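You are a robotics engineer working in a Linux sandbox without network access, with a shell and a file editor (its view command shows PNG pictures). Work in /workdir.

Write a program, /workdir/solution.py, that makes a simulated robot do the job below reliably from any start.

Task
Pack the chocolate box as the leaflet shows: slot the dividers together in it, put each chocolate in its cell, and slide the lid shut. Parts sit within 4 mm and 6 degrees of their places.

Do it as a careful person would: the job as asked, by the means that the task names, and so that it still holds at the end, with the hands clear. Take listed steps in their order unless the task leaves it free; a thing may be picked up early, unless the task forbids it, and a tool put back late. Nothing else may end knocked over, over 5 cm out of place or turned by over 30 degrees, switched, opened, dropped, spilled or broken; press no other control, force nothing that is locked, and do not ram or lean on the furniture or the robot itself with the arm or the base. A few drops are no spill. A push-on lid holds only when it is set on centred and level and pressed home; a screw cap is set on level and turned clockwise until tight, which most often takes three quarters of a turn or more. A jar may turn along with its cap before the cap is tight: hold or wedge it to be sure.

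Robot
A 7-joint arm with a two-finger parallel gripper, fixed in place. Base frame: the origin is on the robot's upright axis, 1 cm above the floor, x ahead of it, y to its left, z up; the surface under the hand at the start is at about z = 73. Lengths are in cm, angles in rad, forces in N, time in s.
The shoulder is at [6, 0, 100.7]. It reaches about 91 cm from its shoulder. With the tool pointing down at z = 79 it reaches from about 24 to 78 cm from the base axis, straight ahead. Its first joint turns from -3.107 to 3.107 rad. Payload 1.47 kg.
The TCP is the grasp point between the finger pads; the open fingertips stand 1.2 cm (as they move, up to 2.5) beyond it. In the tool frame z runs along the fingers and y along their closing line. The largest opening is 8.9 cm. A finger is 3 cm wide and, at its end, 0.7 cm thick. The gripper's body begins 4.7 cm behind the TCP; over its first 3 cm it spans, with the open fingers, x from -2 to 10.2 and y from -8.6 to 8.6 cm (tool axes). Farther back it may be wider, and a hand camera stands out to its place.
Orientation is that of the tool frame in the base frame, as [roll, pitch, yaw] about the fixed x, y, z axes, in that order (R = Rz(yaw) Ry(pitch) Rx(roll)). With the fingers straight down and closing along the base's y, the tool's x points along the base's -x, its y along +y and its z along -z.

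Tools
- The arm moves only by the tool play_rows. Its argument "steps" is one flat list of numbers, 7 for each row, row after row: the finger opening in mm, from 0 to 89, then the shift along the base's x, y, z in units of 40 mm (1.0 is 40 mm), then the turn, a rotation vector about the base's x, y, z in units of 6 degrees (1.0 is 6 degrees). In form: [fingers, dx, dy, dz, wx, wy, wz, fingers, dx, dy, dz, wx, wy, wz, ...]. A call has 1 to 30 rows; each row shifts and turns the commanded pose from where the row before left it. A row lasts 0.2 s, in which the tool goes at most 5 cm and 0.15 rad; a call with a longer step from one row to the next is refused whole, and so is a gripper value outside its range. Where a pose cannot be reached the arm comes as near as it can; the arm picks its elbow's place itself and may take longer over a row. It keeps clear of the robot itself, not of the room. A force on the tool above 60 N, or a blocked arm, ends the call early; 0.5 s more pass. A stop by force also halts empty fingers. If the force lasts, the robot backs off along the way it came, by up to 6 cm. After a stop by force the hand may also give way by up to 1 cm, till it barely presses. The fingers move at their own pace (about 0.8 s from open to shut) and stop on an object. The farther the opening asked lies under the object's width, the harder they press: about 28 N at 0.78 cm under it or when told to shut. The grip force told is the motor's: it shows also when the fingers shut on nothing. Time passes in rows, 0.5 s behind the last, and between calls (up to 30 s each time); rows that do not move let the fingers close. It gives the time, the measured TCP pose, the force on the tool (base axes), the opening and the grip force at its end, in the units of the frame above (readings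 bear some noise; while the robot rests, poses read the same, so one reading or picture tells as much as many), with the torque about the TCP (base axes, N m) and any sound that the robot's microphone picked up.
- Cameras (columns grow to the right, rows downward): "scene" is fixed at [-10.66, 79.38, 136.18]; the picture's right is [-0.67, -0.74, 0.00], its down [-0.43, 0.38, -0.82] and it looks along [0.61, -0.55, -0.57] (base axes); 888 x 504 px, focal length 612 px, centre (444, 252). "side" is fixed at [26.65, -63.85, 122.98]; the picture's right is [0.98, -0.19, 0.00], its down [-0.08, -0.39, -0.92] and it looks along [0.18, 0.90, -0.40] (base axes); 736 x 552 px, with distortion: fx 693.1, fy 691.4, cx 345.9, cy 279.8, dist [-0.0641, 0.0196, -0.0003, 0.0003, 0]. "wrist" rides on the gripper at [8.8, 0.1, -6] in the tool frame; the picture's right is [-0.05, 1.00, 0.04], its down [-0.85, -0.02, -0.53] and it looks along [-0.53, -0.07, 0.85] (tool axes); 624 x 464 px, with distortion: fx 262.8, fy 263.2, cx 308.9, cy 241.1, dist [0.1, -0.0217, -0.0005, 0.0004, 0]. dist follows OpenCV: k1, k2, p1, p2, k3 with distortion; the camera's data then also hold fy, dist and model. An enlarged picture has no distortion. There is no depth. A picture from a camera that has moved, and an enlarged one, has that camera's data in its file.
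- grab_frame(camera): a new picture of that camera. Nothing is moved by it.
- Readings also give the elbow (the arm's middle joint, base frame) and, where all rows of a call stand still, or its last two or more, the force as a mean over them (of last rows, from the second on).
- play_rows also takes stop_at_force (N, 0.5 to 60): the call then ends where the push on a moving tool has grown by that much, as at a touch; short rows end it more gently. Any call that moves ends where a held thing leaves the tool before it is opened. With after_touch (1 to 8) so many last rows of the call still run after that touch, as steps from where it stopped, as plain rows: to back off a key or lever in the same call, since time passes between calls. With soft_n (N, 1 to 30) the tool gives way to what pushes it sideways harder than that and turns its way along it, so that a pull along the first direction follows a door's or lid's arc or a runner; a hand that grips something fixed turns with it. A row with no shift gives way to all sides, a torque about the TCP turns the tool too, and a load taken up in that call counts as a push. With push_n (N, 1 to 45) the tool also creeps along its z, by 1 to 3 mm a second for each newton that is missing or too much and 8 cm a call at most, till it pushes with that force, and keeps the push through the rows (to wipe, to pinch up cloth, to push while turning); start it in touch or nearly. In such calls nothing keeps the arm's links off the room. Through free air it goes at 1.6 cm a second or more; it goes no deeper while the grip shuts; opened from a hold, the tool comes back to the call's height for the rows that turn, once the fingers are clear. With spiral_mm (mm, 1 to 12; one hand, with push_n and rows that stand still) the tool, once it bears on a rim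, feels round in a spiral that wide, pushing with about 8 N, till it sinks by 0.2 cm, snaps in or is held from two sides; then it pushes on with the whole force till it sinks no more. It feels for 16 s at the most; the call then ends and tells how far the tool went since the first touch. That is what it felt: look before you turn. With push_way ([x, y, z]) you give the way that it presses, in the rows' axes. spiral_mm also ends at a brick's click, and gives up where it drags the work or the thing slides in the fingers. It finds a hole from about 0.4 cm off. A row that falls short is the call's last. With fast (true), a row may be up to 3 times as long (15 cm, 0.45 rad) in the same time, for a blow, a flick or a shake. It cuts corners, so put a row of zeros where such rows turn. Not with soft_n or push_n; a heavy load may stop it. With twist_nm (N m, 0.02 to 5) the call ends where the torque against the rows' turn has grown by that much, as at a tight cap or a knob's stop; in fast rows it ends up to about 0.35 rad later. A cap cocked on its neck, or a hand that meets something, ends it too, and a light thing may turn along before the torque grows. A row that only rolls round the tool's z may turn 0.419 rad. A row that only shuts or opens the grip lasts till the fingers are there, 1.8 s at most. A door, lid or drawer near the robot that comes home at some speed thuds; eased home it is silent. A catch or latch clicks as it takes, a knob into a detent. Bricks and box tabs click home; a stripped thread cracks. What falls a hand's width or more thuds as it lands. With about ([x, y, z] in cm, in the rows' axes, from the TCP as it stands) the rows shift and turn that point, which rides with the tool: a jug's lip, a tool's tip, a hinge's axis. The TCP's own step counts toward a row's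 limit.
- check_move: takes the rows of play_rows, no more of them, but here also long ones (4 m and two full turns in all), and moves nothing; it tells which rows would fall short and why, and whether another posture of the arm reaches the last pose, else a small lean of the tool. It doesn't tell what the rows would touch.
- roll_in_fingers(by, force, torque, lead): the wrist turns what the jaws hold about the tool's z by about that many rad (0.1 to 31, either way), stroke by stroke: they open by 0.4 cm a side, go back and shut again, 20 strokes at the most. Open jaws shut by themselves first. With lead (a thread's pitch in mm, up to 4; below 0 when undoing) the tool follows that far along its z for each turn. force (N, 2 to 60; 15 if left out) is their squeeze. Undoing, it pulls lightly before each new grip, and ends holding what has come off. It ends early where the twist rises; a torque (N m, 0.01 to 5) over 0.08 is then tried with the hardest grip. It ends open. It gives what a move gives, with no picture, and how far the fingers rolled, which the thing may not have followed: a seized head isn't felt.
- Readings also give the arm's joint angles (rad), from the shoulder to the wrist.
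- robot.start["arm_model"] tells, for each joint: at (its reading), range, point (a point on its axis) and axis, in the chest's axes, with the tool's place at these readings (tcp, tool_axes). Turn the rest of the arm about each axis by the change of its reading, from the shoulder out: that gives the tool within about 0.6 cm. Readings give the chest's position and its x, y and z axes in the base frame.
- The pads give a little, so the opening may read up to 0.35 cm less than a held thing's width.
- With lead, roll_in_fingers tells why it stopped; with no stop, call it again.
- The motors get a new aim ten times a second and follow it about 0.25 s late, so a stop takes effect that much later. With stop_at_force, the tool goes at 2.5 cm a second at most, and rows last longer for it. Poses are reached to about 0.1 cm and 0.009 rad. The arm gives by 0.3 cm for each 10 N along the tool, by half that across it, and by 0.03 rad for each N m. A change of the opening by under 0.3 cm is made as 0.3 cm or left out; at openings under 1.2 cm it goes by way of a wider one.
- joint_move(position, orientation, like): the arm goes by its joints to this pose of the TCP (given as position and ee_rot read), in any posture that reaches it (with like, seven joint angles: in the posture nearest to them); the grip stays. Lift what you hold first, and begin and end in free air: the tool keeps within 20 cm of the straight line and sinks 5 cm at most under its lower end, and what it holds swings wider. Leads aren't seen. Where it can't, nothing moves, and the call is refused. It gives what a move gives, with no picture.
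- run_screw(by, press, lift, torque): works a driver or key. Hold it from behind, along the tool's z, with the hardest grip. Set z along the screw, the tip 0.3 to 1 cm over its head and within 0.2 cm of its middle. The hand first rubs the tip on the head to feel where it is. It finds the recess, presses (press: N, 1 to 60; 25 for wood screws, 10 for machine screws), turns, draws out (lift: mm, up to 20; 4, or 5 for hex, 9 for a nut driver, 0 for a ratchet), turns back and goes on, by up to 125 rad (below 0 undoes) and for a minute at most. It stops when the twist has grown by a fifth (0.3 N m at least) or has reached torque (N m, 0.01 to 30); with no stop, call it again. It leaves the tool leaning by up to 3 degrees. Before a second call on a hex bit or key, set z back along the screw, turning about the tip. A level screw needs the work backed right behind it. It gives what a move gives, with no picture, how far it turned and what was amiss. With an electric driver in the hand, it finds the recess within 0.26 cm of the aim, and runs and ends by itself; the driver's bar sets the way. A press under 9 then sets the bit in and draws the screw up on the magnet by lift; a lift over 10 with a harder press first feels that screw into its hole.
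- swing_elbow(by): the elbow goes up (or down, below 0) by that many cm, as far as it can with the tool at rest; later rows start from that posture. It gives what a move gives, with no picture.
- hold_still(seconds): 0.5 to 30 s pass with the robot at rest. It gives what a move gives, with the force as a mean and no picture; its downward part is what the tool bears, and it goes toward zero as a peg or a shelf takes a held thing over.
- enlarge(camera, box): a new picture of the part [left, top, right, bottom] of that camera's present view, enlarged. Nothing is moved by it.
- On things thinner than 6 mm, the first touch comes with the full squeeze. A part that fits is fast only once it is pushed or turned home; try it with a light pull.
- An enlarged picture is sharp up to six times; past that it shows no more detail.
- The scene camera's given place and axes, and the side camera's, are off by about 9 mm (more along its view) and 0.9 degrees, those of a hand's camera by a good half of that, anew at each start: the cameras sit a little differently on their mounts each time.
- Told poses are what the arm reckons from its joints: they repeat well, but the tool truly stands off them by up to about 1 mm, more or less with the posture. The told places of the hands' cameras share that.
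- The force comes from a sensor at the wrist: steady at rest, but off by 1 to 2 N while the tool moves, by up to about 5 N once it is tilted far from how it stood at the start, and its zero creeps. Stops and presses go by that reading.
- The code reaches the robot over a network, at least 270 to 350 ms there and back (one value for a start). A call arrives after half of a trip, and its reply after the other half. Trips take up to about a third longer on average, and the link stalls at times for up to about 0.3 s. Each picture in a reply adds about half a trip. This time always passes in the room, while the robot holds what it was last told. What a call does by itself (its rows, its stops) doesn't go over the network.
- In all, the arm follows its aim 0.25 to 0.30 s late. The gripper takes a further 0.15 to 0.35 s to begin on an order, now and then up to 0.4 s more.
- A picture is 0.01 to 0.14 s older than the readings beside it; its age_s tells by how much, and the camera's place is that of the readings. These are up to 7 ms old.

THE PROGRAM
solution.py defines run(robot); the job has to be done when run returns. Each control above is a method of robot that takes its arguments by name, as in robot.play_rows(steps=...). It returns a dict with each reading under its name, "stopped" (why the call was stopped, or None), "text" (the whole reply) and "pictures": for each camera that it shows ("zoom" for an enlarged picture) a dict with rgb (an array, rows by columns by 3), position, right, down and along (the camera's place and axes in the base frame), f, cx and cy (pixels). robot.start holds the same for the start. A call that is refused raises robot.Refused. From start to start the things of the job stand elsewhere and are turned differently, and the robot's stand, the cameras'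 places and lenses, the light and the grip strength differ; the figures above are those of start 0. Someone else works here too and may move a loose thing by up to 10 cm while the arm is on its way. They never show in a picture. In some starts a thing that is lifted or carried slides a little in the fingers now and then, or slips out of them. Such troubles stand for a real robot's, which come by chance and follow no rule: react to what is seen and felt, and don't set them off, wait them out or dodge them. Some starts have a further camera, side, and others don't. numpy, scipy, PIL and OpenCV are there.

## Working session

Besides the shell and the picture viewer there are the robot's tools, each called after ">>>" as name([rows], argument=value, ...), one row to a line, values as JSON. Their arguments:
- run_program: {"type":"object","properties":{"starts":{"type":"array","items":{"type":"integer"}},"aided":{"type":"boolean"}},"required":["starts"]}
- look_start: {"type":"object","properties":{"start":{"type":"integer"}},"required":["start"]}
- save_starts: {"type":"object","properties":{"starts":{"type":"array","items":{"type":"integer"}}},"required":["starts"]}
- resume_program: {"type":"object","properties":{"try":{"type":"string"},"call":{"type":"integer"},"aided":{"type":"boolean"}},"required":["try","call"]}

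Start 0 reads:
time: 0.0
position: [21.48, 28.68, 107.64]
ee_rot: [-3.142, 0.0, 3.142]
force: [0.0, 0.0, 0.0]
torque: [0.0, 0.0, 0.0]
opening: 8.87
finger_force: 0.1
joint angles: [1.082, -0.517, -0.005, 2.21, -0.002, 1.45, -2.063]
elbow: [1.41, -8.8, 128.78]
chest position: [0.0, 0.01, 100.71]
chest axes: [[1.0, 0.0, 0.0], [0.0, 1.0, 0.0], [0.0, 0.0, 1.0]]
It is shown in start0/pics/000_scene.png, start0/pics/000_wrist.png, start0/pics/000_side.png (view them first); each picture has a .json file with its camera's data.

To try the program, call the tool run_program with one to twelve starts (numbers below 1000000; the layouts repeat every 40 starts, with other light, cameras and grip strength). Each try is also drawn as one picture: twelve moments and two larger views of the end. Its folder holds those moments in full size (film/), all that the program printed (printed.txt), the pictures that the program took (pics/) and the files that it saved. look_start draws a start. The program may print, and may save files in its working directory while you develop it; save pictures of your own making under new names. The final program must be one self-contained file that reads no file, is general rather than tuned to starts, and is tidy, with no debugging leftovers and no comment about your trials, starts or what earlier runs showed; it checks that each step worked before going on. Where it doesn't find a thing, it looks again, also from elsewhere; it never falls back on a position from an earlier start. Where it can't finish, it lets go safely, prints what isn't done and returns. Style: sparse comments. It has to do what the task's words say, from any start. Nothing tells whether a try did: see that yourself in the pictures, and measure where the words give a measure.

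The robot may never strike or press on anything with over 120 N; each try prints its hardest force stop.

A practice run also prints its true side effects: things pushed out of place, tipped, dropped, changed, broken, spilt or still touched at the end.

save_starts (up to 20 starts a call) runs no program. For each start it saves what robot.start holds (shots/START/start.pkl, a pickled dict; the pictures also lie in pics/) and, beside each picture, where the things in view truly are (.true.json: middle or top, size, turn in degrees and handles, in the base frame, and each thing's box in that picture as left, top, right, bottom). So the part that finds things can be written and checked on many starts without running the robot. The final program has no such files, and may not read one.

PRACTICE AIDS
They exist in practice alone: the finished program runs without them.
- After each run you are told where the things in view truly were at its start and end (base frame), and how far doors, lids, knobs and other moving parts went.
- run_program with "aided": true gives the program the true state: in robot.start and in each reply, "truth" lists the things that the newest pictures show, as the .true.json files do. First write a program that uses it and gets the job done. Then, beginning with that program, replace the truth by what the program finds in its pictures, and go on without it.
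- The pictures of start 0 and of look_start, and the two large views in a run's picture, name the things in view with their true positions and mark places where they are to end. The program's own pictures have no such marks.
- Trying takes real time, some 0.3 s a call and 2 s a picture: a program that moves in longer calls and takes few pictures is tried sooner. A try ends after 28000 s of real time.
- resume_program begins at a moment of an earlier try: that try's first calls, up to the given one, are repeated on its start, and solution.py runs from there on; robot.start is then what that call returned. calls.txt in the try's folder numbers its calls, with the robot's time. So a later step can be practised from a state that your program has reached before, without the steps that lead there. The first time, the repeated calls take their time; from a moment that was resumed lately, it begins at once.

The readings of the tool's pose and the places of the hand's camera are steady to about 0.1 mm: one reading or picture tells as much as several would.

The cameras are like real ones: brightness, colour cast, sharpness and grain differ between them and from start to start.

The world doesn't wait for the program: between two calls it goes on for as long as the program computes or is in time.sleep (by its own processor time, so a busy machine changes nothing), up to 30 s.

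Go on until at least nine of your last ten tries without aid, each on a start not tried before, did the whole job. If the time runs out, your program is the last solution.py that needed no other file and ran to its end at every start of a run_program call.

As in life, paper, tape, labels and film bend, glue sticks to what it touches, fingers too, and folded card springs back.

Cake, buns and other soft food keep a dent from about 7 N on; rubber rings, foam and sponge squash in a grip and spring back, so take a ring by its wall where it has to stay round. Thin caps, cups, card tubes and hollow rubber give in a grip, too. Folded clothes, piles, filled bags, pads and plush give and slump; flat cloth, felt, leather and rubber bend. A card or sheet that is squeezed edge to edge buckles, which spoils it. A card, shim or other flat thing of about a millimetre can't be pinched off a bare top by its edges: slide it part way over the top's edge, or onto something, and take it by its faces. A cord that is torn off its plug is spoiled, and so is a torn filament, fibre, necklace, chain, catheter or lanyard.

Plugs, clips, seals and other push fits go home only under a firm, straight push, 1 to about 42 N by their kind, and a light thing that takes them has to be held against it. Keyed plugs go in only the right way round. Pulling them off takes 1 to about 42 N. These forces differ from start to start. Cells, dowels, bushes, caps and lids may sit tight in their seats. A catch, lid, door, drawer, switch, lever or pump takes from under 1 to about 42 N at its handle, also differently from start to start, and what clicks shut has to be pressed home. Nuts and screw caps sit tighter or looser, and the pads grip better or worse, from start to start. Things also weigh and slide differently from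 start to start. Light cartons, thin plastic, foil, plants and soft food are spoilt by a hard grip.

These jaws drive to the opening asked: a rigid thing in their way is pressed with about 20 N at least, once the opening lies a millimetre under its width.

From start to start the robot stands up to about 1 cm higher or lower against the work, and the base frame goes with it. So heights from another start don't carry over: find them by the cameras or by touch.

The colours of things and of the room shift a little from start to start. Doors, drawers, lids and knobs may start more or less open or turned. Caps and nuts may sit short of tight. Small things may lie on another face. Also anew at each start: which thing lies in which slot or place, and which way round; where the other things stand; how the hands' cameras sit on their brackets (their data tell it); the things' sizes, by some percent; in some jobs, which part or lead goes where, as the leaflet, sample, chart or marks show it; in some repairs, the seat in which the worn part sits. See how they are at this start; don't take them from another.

View /workdir/start0/pics/000_scene.png

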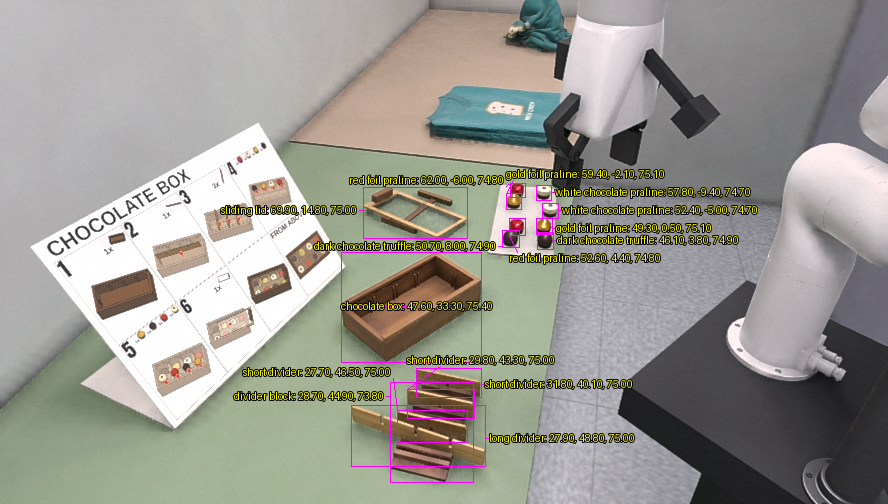

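View /workdir/start0/pics/000_wrist.png

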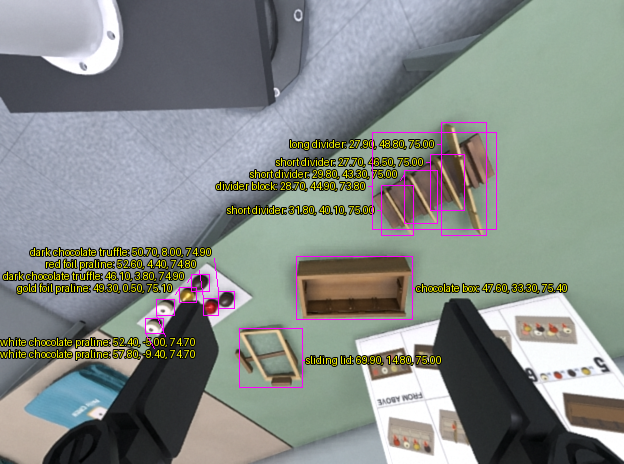

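View /workdir/start0/pics/000_side.png

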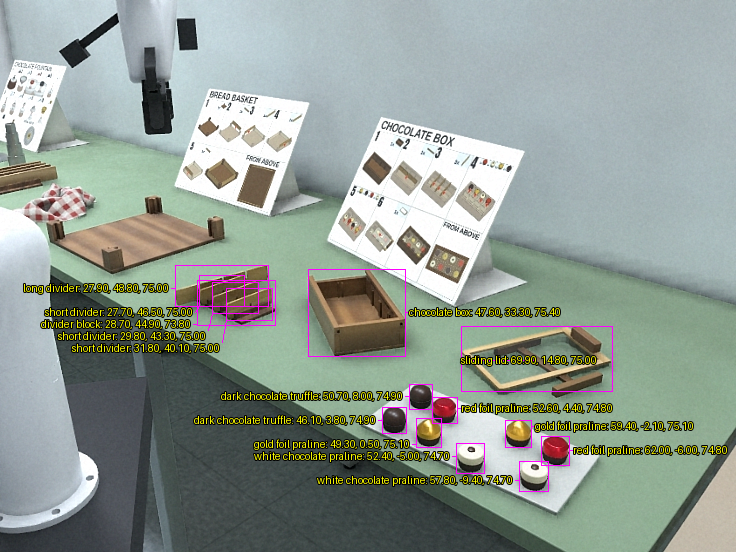

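```bash
cd /workdir; ls -laR . | head -50; for f in start0/pics/*.json; do echo $f; cat $f; echo; done; nproc; free -g; python3 -V; pip list 2>/dev/null
```

```text
.:
total 16
drwxr-xr-x  4 agent agent 4096 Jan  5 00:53 .
drwxr-xr-x 22 root  root  4096 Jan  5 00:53 ..
drwxr-xr-x  2 agent agent 4096 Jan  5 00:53 pics
drwxr-xr-x  3 agent agent 4096 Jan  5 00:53 start0

./pics:
total 8
drwxr-xr-x 2 agent agent 4096 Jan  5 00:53 .
drwxr-xr-x 4 agent agent 4096 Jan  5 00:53 ..

./start0:
total 12
drwxr-xr-x 3 agent agent 4096 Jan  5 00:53 .
drwxr-xr-x 4 agent agent 4096 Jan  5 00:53 ..
drwxr-xr-x 2 agent agent 4096 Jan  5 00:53 pics

./start0/pics:
total 1660
drwxr-xr-x 2 agent agent   4096 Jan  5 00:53 .
drwxr-xr-x 3 agent agent   4096 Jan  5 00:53 ..
-rw-r--r-- 1 agent agent    196 Jan  1  1970 000_scene.json
-rw-r--r-- 1 agent agent 632299 Jan  1  1970 000_scene.png
-rw-r--r-- 1 agent agent    275 Jan  1  1970 000_side.json
-rw-r--r-- 1 agent agent 647109 Jan  1  1970 000_side.png
-rw-r--r-- 1 agent agent    273 Jan  1  1970 000_wrist.json
-rw-r--r-- 1 agent agent 397288 Jan  1  1970 000_wrist.png
start0/pics/000_scene.json
{"position": [-10.66, 79.38, 136.18], "right": [-0.6679, -0.7443, 0.0], "down": [-0.4279, 0.384, -0.8182], "along": [0.609, -0.5465, -0.5749], "f": 611.9, "cx": 444.0, "cy": 252.0, "age_s": 0.049}
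start0/pics/000_side.json
{"position": [26.65, -63.85, 122.98], "right": [0.9809, -0.1945, 0.0], "down": [-0.0778, -0.3922, -0.9166], "along": [0.1783, 0.8991, -0.3998], "f": 693.1, "cx": 345.9, "cy": 279.8, "fy": 691.4, "dist": [-0.0641, 0.0196, -0.0003, 0.0003, 0], "model": "radial", "age_s": 0.02}
start0/pics/000_wrist.json
{"position": [12.64, 28.61, 113.74], "right": [0.0529, 0.9976, -0.0441], "down": [0.8469, -0.0214, 0.5313], "along": [0.5292, -0.0655, -0.846], "f": 262.8, "cx": 308.9, "cy": 241.1, "fy": 263.2, "dist": [0.1, -0.0217, -0.0005, 0.0004, 0], "model": "radial", "age_s": 0.048}
2
               total        used        free      shared  buff/cache   available
Mem:               3           0           3           0           0           3
Swap:              0           0           0
Python 3.13.15
```

>>> save_starts(starts=[0,1,2,3,4,5,6,7,8,9,10,11,12,13,14,15,16,17,18,19])

```text
shots/0: start.pkl, pics/000_scene.true.json, pics/000_wrist.true.json, pics/000_side.true.json
shots/1: start.pkl, pics/000_scene.true.json, pics/000_wrist.true.json, pics/000_side.true.json
shots/2: start.pkl, pics/000_scene.true.json, pics/000_wrist.true.json, pics/000_side.true.json
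shots/3: start.pkl, pics/000_scene.true.json, pics/000_wrist.true.json, pics/000_side.true.json
shots/4: start.pkl, pics/000_scene.true.json, pics/000_wrist.true.json, pics/000_side.true.json
shots/5: start.pkl, pics/000_scene.true.json, pics/000_wrist.true.json, pics/000_side.true.json
shots/6: start.pkl, pics/000_scene.true.json, pics/000_wrist.true.json, pics/000_side.true.json
shots/7: start.pkl, pics/000_scene.true.json, pics/000_wrist.true.json, pics/000_side.true.json
shots/8: start.pkl, pics/000_scene.true.json, pics/000_wrist.true.json, pics/000_side.true.json
shots/9: start.pkl, pics/000_scene.true.json, pics/000_wrist.true.json, pics/000_side.true.json
shots/10: start.pkl, pics/000_scene.true.json, pics/000_wrist.true.json, pics/000_side.true.json
shots/11: start.pkl, pics/000_scene.true.json, pics/000_wrist.true.json, pics/000_side.true.json
shots/12: start.pkl, pics/000_scene.true.json, pics/000_wrist.true.json, pics/000_side.true.json
shots/13: start.pkl, pics/000_scene.true.json, pics/000_wrist.true.json, pics/000_side.true.json
shots/14: start.pkl, pics/000_scene.true.json, pics/000_wrist.true.json, pics/000_side.true.json
shots/15: start.pkl, pics/000_scene.true.json, pics/000_wrist.true.json, pics/000_side.true.json
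shots/16: start.pkl, pics/000_scene.true.json, pics/000_wrist.true.json, pics/000_side.true.json
shots/17: start.pkl, pics/000_scene.true.json, pics/000_wrist.true.json, pics/000_side.true.json
shots/18: start.pkl, pics/000_scene.true.json, pics/000_wrist.true.json, pics/000_side.true.json
shots/19: start.pkl, pics/000_scene.true.json, pics/000_wrist.true.json, pics/000_side.true.json
```

```bash
cd /workdir; ls shots/0 shots/0/pics pics; cat shots/0/pics/000_scene.true.json; echo; python3 -c "
import pickle
d=pickle.load(open('shots/0/start.pkl','rb'))
for k,v in d.items():
    if k!='pictures': print(k,':',v)
for k,v in d['pictures'].items():
    print(k,{a:(b if a!='rgb' else b.shape) for a,b in v.items()})
"
```

```text
pics:

shots/0:
pics
start.pkl

shots/0/pics:
000_scene.json
000_scene.png
000_scene.true.json
000_side.json
000_side.png
000_side.true.json
000_wrist.json
000_wrist.png
000_wrist.true.json
{"time_s": 0.0, "things": [{"name": "chocolate box", "centre": [47.6, 33.3, 75.4], "size": [19.5, 10.7, 4.7], "yaw": 92.0, "tilt": 0, "foot_top_z": [73.0, 77.7], "box": [341, 252, 481, 362]}, {"name": "long divider", "centre": [27.9, 48.8, 75.0], "size": [17.8, 0.3, 2.8], "yaw": 26.0, "tilt": 0, "foot_top_z": [73.6, 76.4], "box": [351, 405, 485, 466]}, {"name": "short divider", "centre": [27.7, 46.5, 75.0], "size": [9.0, 0.3, 2.8], "yaw": -147.0, "tilt": 0, "foot_top_z": [73.6, 76.4], "box": [397, 410, 467, 442]}, {"name": "short divider", "centre": [29.8, 43.3, 75.0], "size": [9.0, 0.3, 2.8], "yaw": -147.0, "tilt": 0, "foot_top_z": [73.6, 76.4], "box": [407, 389, 474, 418]}, {"name": "short divider", "centre": [31.8, 40.1, 75.0], "size": [9.0, 0.3, 2.8], "yaw": -147.0, "tilt": 0, "foot_top_z": [73.6, 76.4], "box": [416, 368, 481, 397]}, {"name": "dark chocolate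 truffle", "centre": [46.1, 3.8, 74.9], "size": [2.9, 2.8, 2.6], "yaw": 101.0, "tilt": 0, "foot_top_z": [73.6, 76.2], "box": [537, 232, 553, 249]}, {"name": "gold foil praline", "centre": [49.3, 0.5, 75.1], "size": [2.9, 2.8, 2.9], "yaw": -51.0, "tilt": 0, "foot_top_z": [73.6, 76.5], "box": [536, 218, 552, 234]}, {"name": "white chocolate praline", "centre": [52.4, -5.0, 74.7], "size": [2.9, 2.8, 2.1], "yaw": -31.0, "tilt": 0, "foot_top_z": [73.6, 75.7], "box": [542, 203, 558, 218]}, {"name": "red foil praline", "centre": [52.6, 4.4, 74.8], "size": [2.9, 2.8, 2.3], "yaw": 17.0, "tilt": 0, "foot_top_z": [73.6, 75.9], "box": [509, 218, 525, 235]}, {"name": "white chocolate praline", "centre": [57.8, -9.4, 74.7], "size": [2.9, 2.8, 2.1], "yaw": 179.0, "tilt": 0, "foot_top_z": [73.6, 75.7], "box": [536, 185, 551, 200]}, {"name": "red foil praline", "centre": [62.0, -6.0, 74.8], "size": [2.9, 2.8, 2.3], "yaw": -158.0, "tilt": 0, "foot_top_z": [73.6, 75.9], "box": [510, 183, 525, 197]}, {"name": "dark chocolate truffle", "centre": [50.7, 8.0, 74.9], "size": [2.9, 2.8, 2.6], "yaw": -112.0, "tilt": 0, "foot_top_z": [73.6, 76.2], "box": [502, 230, 519, 247]}, {"name": "gold foil praline", "centre": [59.4, -2.1, 75.1], "size": [2.9, 2.8, 2.9], "yaw": -102.0, "tilt": 0, "foot_top_z": [73.6, 76.5], "box": [506, 193, 521, 209]}, {"name": "sliding lid", "centre": [69.9, 14.8, 75.0], "size": [18.7, 9.8, 2.0], "yaw": 11.0, "tilt": 5, "foot_top_z": [73.5, 76.4], "box": [363, 187, 467, 238]}, {"name": "divider block", "centre": [28.7, 44.9, 73.8], "size": [15.8, 7.0, 1.5], "yaw": -57.0, "tilt": 0, "foot_top_z": [73.0, 74.5], "box": [390, 382, 473, 482]}]}
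stopped : None
text : time: 0.0
position: [21.48, 28.68, 107.64]
ee_rot: [-3.142, 0.0, 3.142]
force: [0.0, 0.0, 0.0]
torque: [0.0, 0.0, 0.0]
opening: 8.87
finger_force: 0.1
joint angles: [1.082, -0.517, -0.005, 2.21, -0.002, 1.45, -2.063]
elbow: [1.41, -8.8, 128.78]
chest position: [0.0, 0.01, 100.71]
chest axes: [[1.0, 0.0, 0.0], [0.0, 1.0, 0.0], [0.0, 0.0, 1.0]]
time : 0.0
position : [21.48, 28.68, 107.64]
ee_rot : [-3.142, 0.0, 3.142]
force : [0.0, 0.0, 0.0]
torque : [0.0, 0.0, 0.0]
opening : 8.87
finger_force : 0.1
joint angles : [1.082, -0.517, -0.005, 2.21, -0.002, 1.45, -2.063]
elbow : [1.41, -8.8, 128.78]
chest position : [0.0, 0.01, 100.71]
chest axes : [[1.0, 0.0, 0.0], [0.0, 1.0, 0.0], [0.0, 0.0, 1.0]]
arm_model : {'at': [1.08263, -0.51749, -0.00559, 2.20924, -0.00227, 1.45037, -2.06315], 'range': [[-3.05433, 3.05433], [-2.02458, 2.05949], [-3.05433, 3.05433], [-0.05236, 3.15905], [-3.05433, 3.05433], [-1.65806, 3.10669], [-3.05433, 3.05433]], 'point': [[6.0, 0.0, 0.0], [6.0, 0.0, 0.0], [-0.8, -12.8, 25.46], [1.37, -8.78, 28.06], [17.91, 21.98, 31.62], [17.91, 21.98, 31.62], [21.5, 28.68, 21.92]], 'axis': [[0.0, 0.0, 1.0], [-0.8832, 0.469, 0.0], [-0.232, -0.4369, 0.8691], [-0.8809, 0.4733, 0.0028], [0.4695, 0.8746, -0.1207], [-0.881, 0.473, 0.0005], [-0.0006, -0.0002, -1.0]], 'slides': [False, False, False, False, False, False, False], 'tcp': [21.49, 28.68, 6.94], 'tool_axes': [[-1.0, 0.0003, 0.0006], [0.0003, 1.0, -0.0002], [-0.0006, -0.0002, -1.0]]}
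scene {'position': array([-10.66,  79.38, 136.18]), 'right': array([-0.6679, -0.7443,  0.    ]), 'down': array([-0.4279,  0.384 , -0.8182]), 'along': array([ 0.609 , -0.5465, -0.5749]), 'f': 611.9, 'cx': 444.0, 'cy': 252.0, 'age_s': 0.049, 'rgb': (504, 888, 3)}
wrist {'position': array([ 12.64,  28.61, 113.74]), 'right': array([ 0.0529,  0.9976, -0.0441]), 'down': array([ 0.8469, -0.0214,  0.5313]), 'along': array([ 0.5292, -0.0655, -0.846 ]), 'f': 262.8, 'cx': 308.9, 'cy': 241.1, 'fy': 263.2, 'dist': array([ 0.1   , -0.0217, -0.0005,  0.0004,  0.    ]), 'model': 'radial', 'age_s': 0.048, 'rgb': (464, 624, 3)}
side {'position': array([ 26.65, -63.85, 122.98]), 'right': array([ 0.9809, -0.1945,  0.    ]), 'down': array([-0.0778, -0.3922, -0.9166]), 'along': array([ 0.1783,  0.8991, -0.3998]), 'f': 693.1, 'cx': 345.9, 'cy': 279.8, 'fy': 691.4, 'dist': array([-0.0641,  0.0196, -0.0003,  0.0003,  0.    ]), 'model': 'radial', 'age_s': 0.02, 'rgb': (552, 736, 3)}
```

>>> save_starts(starts=[20,21,22,23,24,25,26,27,28,29,30,31,32,33,34,35,36,37,38,39])

```text
shots/20: start.pkl, pics/000_scene.true.json, pics/000_wrist.true.json, pics/000_side.true.json
shots/21: start.pkl, pics/000_scene.true.json, pics/000_wrist.true.json, pics/000_side.true.json
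shots/22: start.pkl, pics/000_scene.true.json, pics/000_wrist.true.json, pics/000_side.true.json
shots/23: start.pkl, pics/000_scene.true.json, pics/000_wrist.true.json, pics/000_side.true.json
shots/24: start.pkl, pics/000_scene.true.json, pics/000_wrist.true.json, pics/000_side.true.json
shots/25: start.pkl, pics/000_scene.true.json, pics/000_wrist.true.json, pics/000_side.true.json
shots/26: start.pkl, pics/000_scene.true.json, pics/000_wrist.true.json, pics/000_side.true.json
shots/27: start.pkl, pics/000_scene.true.json, pics/000_wrist.true.json, pics/000_side.true.json
shots/28: start.pkl, pics/000_scene.true.json, pics/000_wrist.true.json, pics/000_side.true.json
shots/29: start.pkl, pics/000_scene.true.json, pics/000_wrist.true.json, pics/000_side.true.json
shots/30: start.pkl, pics/000_scene.true.json, pics/000_wrist.true.json, pics/000_side.true.json
shots/31: start.pkl, pics/000_scene.true.json, pics/000_wrist.true.json, pics/000_side.true.json
shots/32: start.pkl, pics/000_scene.true.json, pics/000_wrist.true.json, pics/000_side.true.json
shots/33: start.pkl, pics/000_scene.true.json, pics/000_wrist.true.json, pics/000_side.true.json
shots/34: start.pkl, pics/000_scene.true.json, pics/000_wrist.true.json, pics/000_side.true.json
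shots/35: start.pkl, pics/000_scene.true.json, pics/000_wrist.true.json, pics/000_side.true.json
shots/36: start.pkl, pics/000_scene.true.json, pics/000_wrist.true.json, pics/000_side.true.json
shots/37: start.pkl, pics/000_scene.true.json, pics/000_wrist.true.json, pics/000_side.true.json
shots/38: start.pkl, pics/000_scene.true.json, pics/000_wrist.true.json, pics/000_side.true.json
shots/39: start.pkl, pics/000_scene.true.json, pics/000_wrist.true.json, pics/000_side.true.json
```

```bash
cd /workdir; mkdir -p dev viz; cat > dev/summ.py <<'E'
import json,pickle,numpy as np,glob
for s in range(40):
    d=pickle.load(open(f'shots/{s}/start.pkl','rb'))
    th={}
    for f in glob.glob(f'shots/{s}/pics/*.true.json'):
        for t in json.load(open(f))['things']:
            th[(t['name'],tuple(t['centre']))]=t
    print(s,'tcp',d['position'],d['ee_rot'],{k:(list(v['position']),v['rgb'].shape[:2],v['f']) for k,v in d['pictures'].items()}.__repr__().replace('np.float64',''))
    for t in th.values():
        if t['name'] in('chocolate box','long divider','sliding lid','divider block') or 'short' in t['name'] or not any(w in t['name'] for w in('praline','truffle')):
            print('   ',t['name'],t['centre'],t['size'],t['yaw'],t['tilt'],t['foot_top_z'])
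    print('   ',[(t['name'][:9],t['size'][0],t['size'][2]) for t in th.values() if any(w in t['name'] for w in('praline','truffle'))])
E
python3 dev/summ.py | head -120
```

```text
0 tcp [21.48, 28.68, 107.64] [-3.142, 0.0, 3.142] {'scene': ([(-10.66), (79.38), (136.18)], (504, 888), 611.9), 'wrist': ([(12.64), (28.61), (113.74)], (464, 624), 262.8), 'side': ([(26.65), (-63.85), (122.98)], (552, 736), 693.1)}
    chocolate box [47.6, 33.3, 75.4] [19.5, 10.7, 4.7] 92.0 0 [73.0, 77.7]
    long divider [27.9, 48.8, 75.0] [17.8, 0.3, 2.8] 26.0 0 [73.6, 76.4]
    short divider [27.7, 46.5, 75.0] [9.0, 0.3, 2.8] -147.0 0 [73.6, 76.4]
    short divider [29.8, 43.3, 75.0] [9.0, 0.3, 2.8] -147.0 0 [73.6, 76.4]
    short divider [31.8, 40.1, 75.0] [9.0, 0.3, 2.8] -147.0 0 [73.6, 76.4]
    sliding lid [69.9, 14.8, 75.0] [18.7, 9.8, 2.0] 11.0 5 [73.5, 76.4]
    divider block [28.7, 44.9, 73.8] [15.8, 7.0, 1.5] -57.0 0 [73.0, 74.5]
    [('dark choc', 2.9, 2.6), ('gold foil', 2.9, 2.9), ('white cho', 2.9, 2.1), ('red foil ', 2.9, 2.3), ('white cho', 2.9, 2.1), ('red foil ', 2.9, 2.3), ('dark choc', 2.9, 2.6), ('gold foil', 2.9, 2.9)]
1 tcp [45.84, 6.44, 103.03] [3.141, 0.0, 3.14] {'scene': ([(-29.03), (46.3), (143.21)], (504, 888), 626.7), 'wrist': ([(36.79), (6.14), (109.35)], (464, 624), 291.5), 'side': ([(51.49), (-47.74), (126.02)], (552, 736), 637.1)}
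    chocolate box [50.6, 44.2, 75.8] [18.9, 10.3, 4.5] 20.0 0 [73.5, 78.0]
    long divider [23.2, 67.3, 75.4] [17.3, 0.3, 2.7] 39.0 0 [74.1, 76.8]
    short divider [25.6, 62.1, 75.4] [8.7, 0.3, 2.7] -157.0 0 [74.1, 76.8]
    short divider [27.5, 57.3, 75.4] [8.7, 0.3, 2.7] -152.0 0 [74.1, 76.8]
    short divider [27.3, 53.5, 75.4] [8.7, 0.3, 2.7] -161.0 0 [74.1, 76.8]
    sliding lid [73.5, 23.6, 75.7] [18.1, 9.4, 1.9] 110.0 0 [74.7, 76.6]
    chocolate platter [60.0, 13.9, 73.8] [21.9, 12.5, 0.6] -51.0 0 [73.5, 74.1]
    [('dark choc', 2.8, 2.5), ('gold foil', 2.8, 2.8), ('white cho', 2.8, 2.0), ('red foil ', 2.8, 2.2), ('white cho', 2.8, 2.0), ('red foil ', 2.8, 2.2), ('dark choc', 2.8, 2.5), ('gold foil', 2.8, 2.8)]
2 tcp [40.67, 2.04, 102.65] [3.141, 0.0, 3.141] {'scene': ([(-1.26), (63.28), (161.16)], (504, 888), 554.0), 'wrist': ([(32.05), (1.77), (108.98)], (464, 624), 312.3), 'side': ([(-38.13), (40.18), (115.72)], (552, 736), 596.5)}
    chocolate box [44.4, 42.0, 75.5] [19.1, 10.4, 4.6] 24.0 0 [73.2, 77.8]
    long divider [35.5, 71.4, 75.1] [17.5, 0.3, 2.7] 4.0 0 [73.8, 76.5]
    short divider [40.0, 64.3, 75.1] [8.8, 0.3, 2.7] -174.0 0 [73.8, 76.5]
    short divider [38.9, 62.2, 75.1] [8.8, 0.3, 2.7] -178.0 0 [73.8, 76.5]
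    short divider [37.3, 56.6, 75.1] [8.8, 0.3, 2.7] 179.0 0 [73.8, 76.5]
    sliding lid [76.9, 33.6, 74.9] [18.3, 9.5, 2.0] -50.0 5 [73.2, 76.7]
    chocolate platter [62.4, 16.0, 73.4] [25.3, 11.8, 0.6] -35.0 0 [73.2, 73.7]
    [('dark choc', 2.9, 2.5), ('gold foil', 2.9, 2.8), ('white cho', 2.9, 2.0), ('red foil ', 2.9, 2.2), ('white cho', 2.9, 2.0), ('red foil ', 2.9, 2.2), ('dark choc', 2.9, 2.5), ('gold foil', 2.9, 2.8)]
3 tcp [21.33, 30.69, 104.95] [-3.141, 0.0, 3.141] {'scene': ([(-21.79), (67.62), (153.4)], (504, 888), 587.2), 'wrist': ([(11.94), (30.32), (111.3)], (464, 624), 289.2), 'side': ([(16.88), (-37.55), (114.8)], (552, 736), 658.4)}
    chocolate box [36.4, 55.0, 75.2] [18.5, 10.1, 4.4] -125.0 0 [73.0, 77.5]
    long divider [15.1, 70.7, 74.4] [16.9, 0.3, 2.6] 34.0 0 [73.0, 75.7]
    short divider [21.4, 68.9, 74.9] [8.5, 0.3, 2.6] -143.0 0 [73.6, 76.2]
    short divider [24.3, 65.2, 74.9] [8.5, 0.3, 2.6] -144.0 0 [73.6, 76.2]
    short divider [24.6, 62.6, 74.9] [8.5, 0.3, 2.6] -142.0 0 [73.6, 76.2]
    sliding lid [64.6, 35.3, 75.0] [17.7, 9.2, 1.9] -37.0 4 [73.5, 76.5]
    chocolate platter [44.4, 30.8, 73.3] [23.5, 12.5, 0.6] -45.0 0 [73.0, 73.6]
    [('dark choc', 2.8, 2.5), ('gold foil', 2.8, 2.7), ('white cho', 2.8, 2.0), ('red foil ', 2.8, 2.2), ('white cho', 2.8, 2.0), ('red foil ', 2.8, 2.2), ('dark choc', 2.8, 2.5), ('gold foil', 2.8, 2.7)]
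4 tcp [42.55, 10.01, 101.13] [-3.141, 0.0, -3.142] {'scene': ([(-25.99), (77.61), (147.13)], (504, 888), 551.1), 'wrist': ([(33.11), (9.36), (107.4)], (464, 624), 325.0), 'side': ([(-86.91), (51.72), (118.43)], (552, 736), 706.0)}
    chocolate box [39.6, 49.0, 75.5] [19.5, 10.6, 4.7] 54.0 0 [73.1, 77.8]
    long divider [7.6, 60.8, 75.1] [17.8, 0.3, 2.8] 40.0 0 [73.7, 76.5]
    short divider [10.3, 57.9, 75.1] [9.0, 0.3, 2.8] -145.0 0 [73.7, 76.5]
    short divider [11.2, 54.7, 75.1] [9.0, 0.3, 2.8] -145.0 0 [73.7, 76.5]
    short divider [13.6, 53.2, 75.1] [9.0, 0.3, 2.8] 37.0 0 [73.7, 76.5]
    sliding lid [65.0, 33.2, 75.1] [18.6, 9.7, 2.0] 34.0 5 [73.3, 76.8]
    chocolate platter [50.9, 25.1, 73.4] [24.3, 13.1, 0.6] -45.0 0 [73.1, 73.7]
    lid rest [64.2, 35.8, 73.8] [13.9, 8.6, 1.3] -30.0 0 [73.1, 74.4]
    [('dark choc', 2.9, 2.6), ('gold foil', 2.9, 2.9), ('white cho', 2.9, 2.1), ('red foil ', 2.9, 2.3), ('white cho', 2.9, 2.1), ('red foil ', 2.9, 2.3), ('dark choc', 2.9, 2.6), ('gold foil', 2.9, 2.9)]
5 tcp [46.07, 4.52, 105.3] [3.142, 0.0, 3.14] {'scene': ([(-48.67), (43.11), (144.1)], (504, 888), 672.1), 'wrist': ([(37.26), (4.47), (111.51)], (464, 624), 257.4), 'side': ([(39.58), (-48.5), (106.39)], (552, 736), 713.1)}
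    chocolate box [25.0, 50.2, 76.4] [19.2, 10.5, 4.6] 126.0 0 [74.1, 78.7]
    long divider [5.9, 72.4, 75.4] [17.5, 0.3, 2.7] 55.0 0 [74.1, 76.8]
    short divider [13.6, 70.2, 76.0] [8.8, 0.3, 2.7] -118.0 0 [74.7, 77.4]
    short divider [15.9, 69.1, 76.0] [8.8, 0.3, 2.7] -118.0 0 [74.7, 77.4]
    short divider [17.9, 68.2, 76.0] [8.8, 0.3, 2.7] -121.0 0 [74.7, 77.4]
    sliding lid [52.4, 36.6, 76.2] [18.3, 9.6, 2.0] -48.0 0 [75.2, 77.2]
    chocolate platter [44.8, 17.2, 74.4] [24.2, 12.2, 0.6] -37.0 0 [74.1, 74.7]
    [('dark choc', 2.9, 2.5), ('gold foil', 2.9, 2.8), ('white cho', 2.9, 2.1), ('red foil ', 2.9, 2.2), ('white cho', 2.9, 2.1), ('red foil ', 2.9, 2.2), ('dark choc', 2.9, 2.5), ('gold foil', 2.9, 2.8)]
6 tcp [39.11, -2.23, 105.47] [3.141, 0.0, 3.14] {'scene': ([(-18.88), (43.02), (146.11)], (504, 888), 692.4), 'wrist': ([(30.62), (-2.75), (111.67)], (464, 624), 276.8), 'side': ([(-44.95), (96.43), (126.54)], (552, 736), 706.0)}
    chocolate box [55.9, 27.8, 77.3] [19.3, 10.5, 4.6] -60.0 0 [75.0, 79.6]
    long divider [45.0, 59.7, 77.0] [17.6, 0.3, 2.8] 24.0 0 [75.6, 78.3]
    short divider [43.4, 57.0, 77.0] [8.9, 0.3, 2.8] -152.0 0 [75.6, 78.3]
    short divider [45.2, 53.7, 77.0] [8.9, 0.3, 2.8] -152.0 0 [75.6, 78.3]
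    short divider [46.9, 50.4, 77.0] [8.9, 0.3, 2.8] -152.0 0 [75.6, 78.3]
    sliding lid [85.0, 13.0, 77.3] [18.5, 9.6, 2.0] 96.0 0 [76.3, 78.3]
    chocolate platter [69.4, 3.6, 75.3] [24.9, 12.8, 0.6] -77.0 0 [75.0, 75.6]
    [('dark choc', 2.9, 2.6), ('gold foil', 2.9, 2.9), ('white cho', 2.9, 2.1), ('red foil ', 2.9, 2.3), ('white cho', 2.9, 2.1), ('red foil ', 2.9, 2.3), ('dark choc', 2.9, 2.6), ('gold foil', 2.9, 2.9)]
7 tcp [31.8, 42.86, 102.74] [3.142, 0.0, -3.141] {'scene': ([(65.05), (-24.88), (140.75)], (504, 888), 624.2), 'wrist': ([(22.42), (42.37), (109.24)], (464, 624), 283.5), 'side': ([(-40.58), (78.04), (121.76)], (552, 736), 638.3)}
    chocolate box [33.1, 52.5, 75.2] [18.3, 10.0, 4.4] -150.0 0 [73.1, 77.4]
    long divider [11.3, 72.4, 74.9] [16.7, 0.3, 2.6] 38.0 0 [73.6, 76.2]
    short divider [12.9, 70.4, 74.9] [8.4, 0.3, 2.6] -135.0 0 [73.6, 76.2]
    short divider [13.8, 68.1, 74.9] [8.4, 0.3, 2.6] -137.0 0 [73.6, 76.2]
    short divider [14.1, 65.2, 74.9] [8.4, 0.3, 2.6] -135.0 0 [73.6, 76.2]
    sliding lid [70.0, 41.0, 74.9] [17.5, 9.1, 1.9] -39.0 5 [73.1, 76.7]
    chocolate platter [57.0, 24.3, 73.3] [24.7, 12.9, 0.6] -53.0 0 [73.1, 73.6]
    divider block [12.6, 69.4, 73.8] [14.7, 6.5, 1.4] -47.0 0 [73.1, 74.5]
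    [('dark choc', 2.7, 2.4), ('gold foil', 2.7, 2.7), ('white cho', 2.7, 2.0), ('red foil ', 2.7, 2.1), ('white cho', 2.7, 2.0), ('red foil ', 2.7, 2.1), ('dark choc', 2.7, 2.4), ('gold foil', 2.7, 2.7)]
8 tcp [14.86, 41.43, 105.8] [3.141, 0.0, 3.141] {'scene': ([(75.07), (-21.03), (141.2)], (504, 888), 599.6), 'wrist': ([(6.29), (41.33), (111.76)], (464, 624), 265.0), 'side': ([(-93.96), (28.08), (141.25)], (552, 736), 678.5)}
    chocolate box [24.9, 54.3, 76.7] [18.9, 10.3, 4.5] 21.0 0 [74.4, 78.9]
    long divider [-2.5, 70.1, 76.3] [17.3, 0.3, 2.7] 47.0 0 [75.0, 77.7]
    short divider [-1.5, 68.2, 76.3] [8.7, 0.3, 2.7] -136.0 0 [75.0, 77.7]
    short divider [0.1, 66.4, 76.3] [8.7, 0.3, 2.7] -136.0 0 [75.0, 77.7]
    short divider [4.3, 61.2, 76.3] [8.7, 0.3, 2.7] -133.0 0 [75.0, 77.7]
    sliding lid [59.6, 47.0, 76.5] [18.1, 9.4, 1.9] -75.0 0 [75.5, 77.5]
    divider block [-0.2, 66.9, 75.1] [15.2, 6.8, 1.4] -46.0 0 [74.4, 75.8]
    [('dark choc', 2.8, 2.5), ('gold foil', 2.8, 2.8), ('white cho', 2.8, 2.0), ('red foil ', 2.8, 2.2), ('white cho', 2.8, 2.0), ('red foil ', 2.8, 2.2), ('dark choc', 2.8, 2.5), ('gold foil', 2.8, 2.8)]
9 tcp [17.65, 41.81, 104.16] [-3.14, 0.0, 3.138] {'scene': ([(60.75), (-72.27), (158.64)], (504, 888), 692.4), 'wrist': ([(8.44), (42.31), (110.15)], (464, 624), 249.7), 'side': ([(-33.46), (66.34), (106.89)], (552, 736), 564.6)}
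    chocolate box [47.4, 37.6, 76.7] [19.4, 10.6, 4.6] 104.0 0 [74.4, 79.0]
    long divider [32.9, 59.5, 76.3] [17.7, 0.3, 2.8] 13.0 0 [75.0, 77.7]
    short divider [31.8, 54.9, 76.3] [8.9, 0.3, 2.8] -170.0 0 [75.0, 77.7]
    short divider [32.6, 53.1, 76.3] [8.9, 0.3, 2.8] -170.0 0 [75.0, 77.7]
    short divider [33.2, 49.4, 76.3] [8.9, 0.3, 2.8] 10.0 0 [75.0, 77.7]
    sliding lid [66.7, 32.8, 76.6] [18.5, 9.7, 2.0] -85.0 0 [75.6, 77.6]
    divider block [32.2, 55.0, 75.1] [15.6, 6.9, 1.5] -80.0 0 [74.4, 75.9]
    [('dark choc', 2.9, 2.6), ('gold foil', 2.9, 2.9), ('white cho', 2.9, 2.1), ('red foil ', 2.9, 2.3), ('white cho', 2.9, 2.1), ('red foil ', 2.9, 2.3), ('dark choc', 2.9, 2.6), ('gold foil', 2.9, 2.9)]
10 tcp [41.77, 19.24, 105.81] [3.141, 0.0, 3.14] {'scene': ([(-21.56), (72.75), (144.23)], (504, 888), 553.1), 'wrist': ([(32.56), (18.94), (111.67)], (464, 624), 269.7), 'side': ([(56.36), (-42.94), (126.99)], (552, 736), 720.2)}
    chocolate box [43.0, 45.2, 75.5] [19.3, 10.6, 4.6] -83.0 0 [73.2, 77.9]
    long divider [16.7, 62.7, 74.6] [17.7, 0.3, 2.8] 65.0 0 [73.2, 76.0]
    short divider [23.7, 60.6, 75.2] [8.9, 0.3, 2.8] -86.0 0 [73.8, 76.6]
    short divider [27.5, 60.9, 75.2] [8.9, 0.3, 2.8] -86.0 0 [73.8, 76.6]
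    short divider [29.7, 61.7, 75.2] [8.9, 0.3, 2.8] -87.0 0 [73.8, 76.6]
    sliding lid [69.5, 35.8, 75.4] [18.5, 9.6, 2.0] -53.0 0 [74.4, 76.4]
    chocolate platter [55.4, 16.7, 73.5] [23.0, 12.1, 0.6] -32.0 0 [73.2, 73.9]
    lid rest [69.8, 31.9, 73.8] [12.4, 7.6, 1.2] -65.0 0 [73.2, 74.4]
    [('dark choc', 2.9, 2.6), ('gold foil', 2.9, 2.9), ('white cho', 2.9, 2.1), ('red foil ', 2.9, 2.3), ('white cho', 2.9, 2.1), ('red foil ', 2.9, 2.3), ('dark choc', 2.9, 2.6), ('gold foil', 2.9, 2.9)]
11 tcp [34.09, 11.32, 104.54] [-3.14, 0.002, 3.14] {'scene': ([(-14.6), (68.92), (145.46)], (504, 888), 572.5), 'wrist': ([(24.88), (11.74), (110.57)], (464, 624), 299.9), 'side': ([(19.62), (-83.6), (129.72)], (552, 736), 685.3)}
    chocolate box [51.6, 42.6, 75.8] [18.9, 10.3, 4.5] 84.0 0 [73.5, 78.1]
    long divider [31.5, 61.6, 75.5] [17.3, 0.3, 2.7] 17.0 0 [74.1, 76.8]
    short divider [35.7, 59.5, 75.5] [8.7, 0.3, 2.7] -166.0 0 [74.1, 76.8]
    short divider [34.1, 56.7, 75.5] [8.7, 0.3, 2.7] -160.0 0 [74.1, 76.8]
    short divider [34.3, 54.5, 75.5] [8.7, 0.3, 2.7] -154.0 0 [74.1, 76.8]
    sliding lid [77.1, 19.2, 75.8] [18.1, 9.5, 1.9] 137.0 0 [74.8, 76.8]
    chocolate platter [60.5, 14.5, 73.8] [24.4, 12.1, 0.6] -58.0 0 [73.5, 74.1]
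    [('dark choc', 2.8, 2.5), ('gold foil', 2.8, 2.8), ('white cho', 2.8, 2.0), ('red foil ', 2.8, 2.2), ('white cho', 2.8, 2.0), ('red foil ', 2.8, 2.2), ('dark choc', 2.8, 2.5), ('gold foil', 2.8, 2.8)]
12 tcp [43.04, 31.66, 105.39] [3.14, 0.0, 3.142] {'scene': ([(-36.01), (45.83), (159.23)], (504, 888), 603.1), 'wrist': ([(34.11), (31.49), (111.56)], (464, 624), 269.5), 'side': ([(81.89), (-20.97), (106.19)], (552, 736), 606.8)}
    chocolate box [25.8, 52.6, 76.0] [19.0, 10.4, 4.5] -154.0 0 [73.7, 78.3]
    long divider [3.8, 73.1, 75.7] [17.3, 0.3, 2.7] 84.0 0 [74.3, 77.0]
    short divider [8.9, 70.7, 75.7] [8.7, 0.3, 2.7] -90.0 0 [74.3, 77.0]
    short divider [10.9, 70.5, 75.7] [8.7, 0.3, 2.7] -86.0 0 [74.3, 77.0]
    short divider [16.3, 70.7, 75.7] [8.7, 0.3, 2.7] -90.0 0 [74.3, 77.0]
    sliding lid [56.3, 41.8, 75.8] [18.1, 9.5, 1.9] -54.0 0 [74.9, 76.8]
    chocolate platter [40.0, 33.9, 74.0] [22.9, 12.7, 0.6] -60.0 0 [73.7, 74.3]
    lid rest [58.1, 38.0, 74.3] [13.6, 8.4, 1.1] -81.0 0 [73.7, 74.9]Traceback (most recent call last):
  File "/workdir/dev/summ.py", line 8, in <module>
    print(s,'tcp',d['position'],d['ee_rot'],{k:(list(v['position']),v['rgb'].shape[:2],v['f']) for k,v in d['pictures'].items()}.__repr__().replace('np.float64',''))
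    ~~~~~^^^^^^^^^^^^^^^^^^^^^^^^^^^^^^^^^^^^^^^^^^^^^^^^^^^^^^^^^^^^^^^^^^^^^^^^^^^^^^^^^^^^^^^^^^^^^^^^^^^^^^^^^^^^^^^^^^^^^^^^^^^^^^^^^^^^^^^^^^^^^^^^^^^^^^^^^^^^
BrokenPipeError: [Errno 32] Broken pipe
```

```bash
cd /workdir; cat > dev/mont.py <<'E'
import pickle,numpy as np,cv2,sys
cam=sys.argv[1]; a,b=int(sys.argv[2]),int(sys.argv[3])
ims=[]
for s in range(a,b):
    d=pickle.load(open(f'shots/{s}/start.pkl','rb'))
    im=d['pictures'][cam]['rgb'][:,:,::-1].copy()
    im=cv2.resize(im,(660,400),interpolation=cv2.INTER_AREA)
    cv2.putText(im,str(s),(5,25),0,0.8,(0,0,255),2)
    ims.append(im)
while len(ims)%3: ims.append(ims[0]*0)
cv2.imwrite('viz/m.png',np.vstack([np.hstack(ims[i:i+3]) for i in range(0,len(ims),3)]))
E
python3 dev/mont.py scene 0 12
```

```text
(no output)
```

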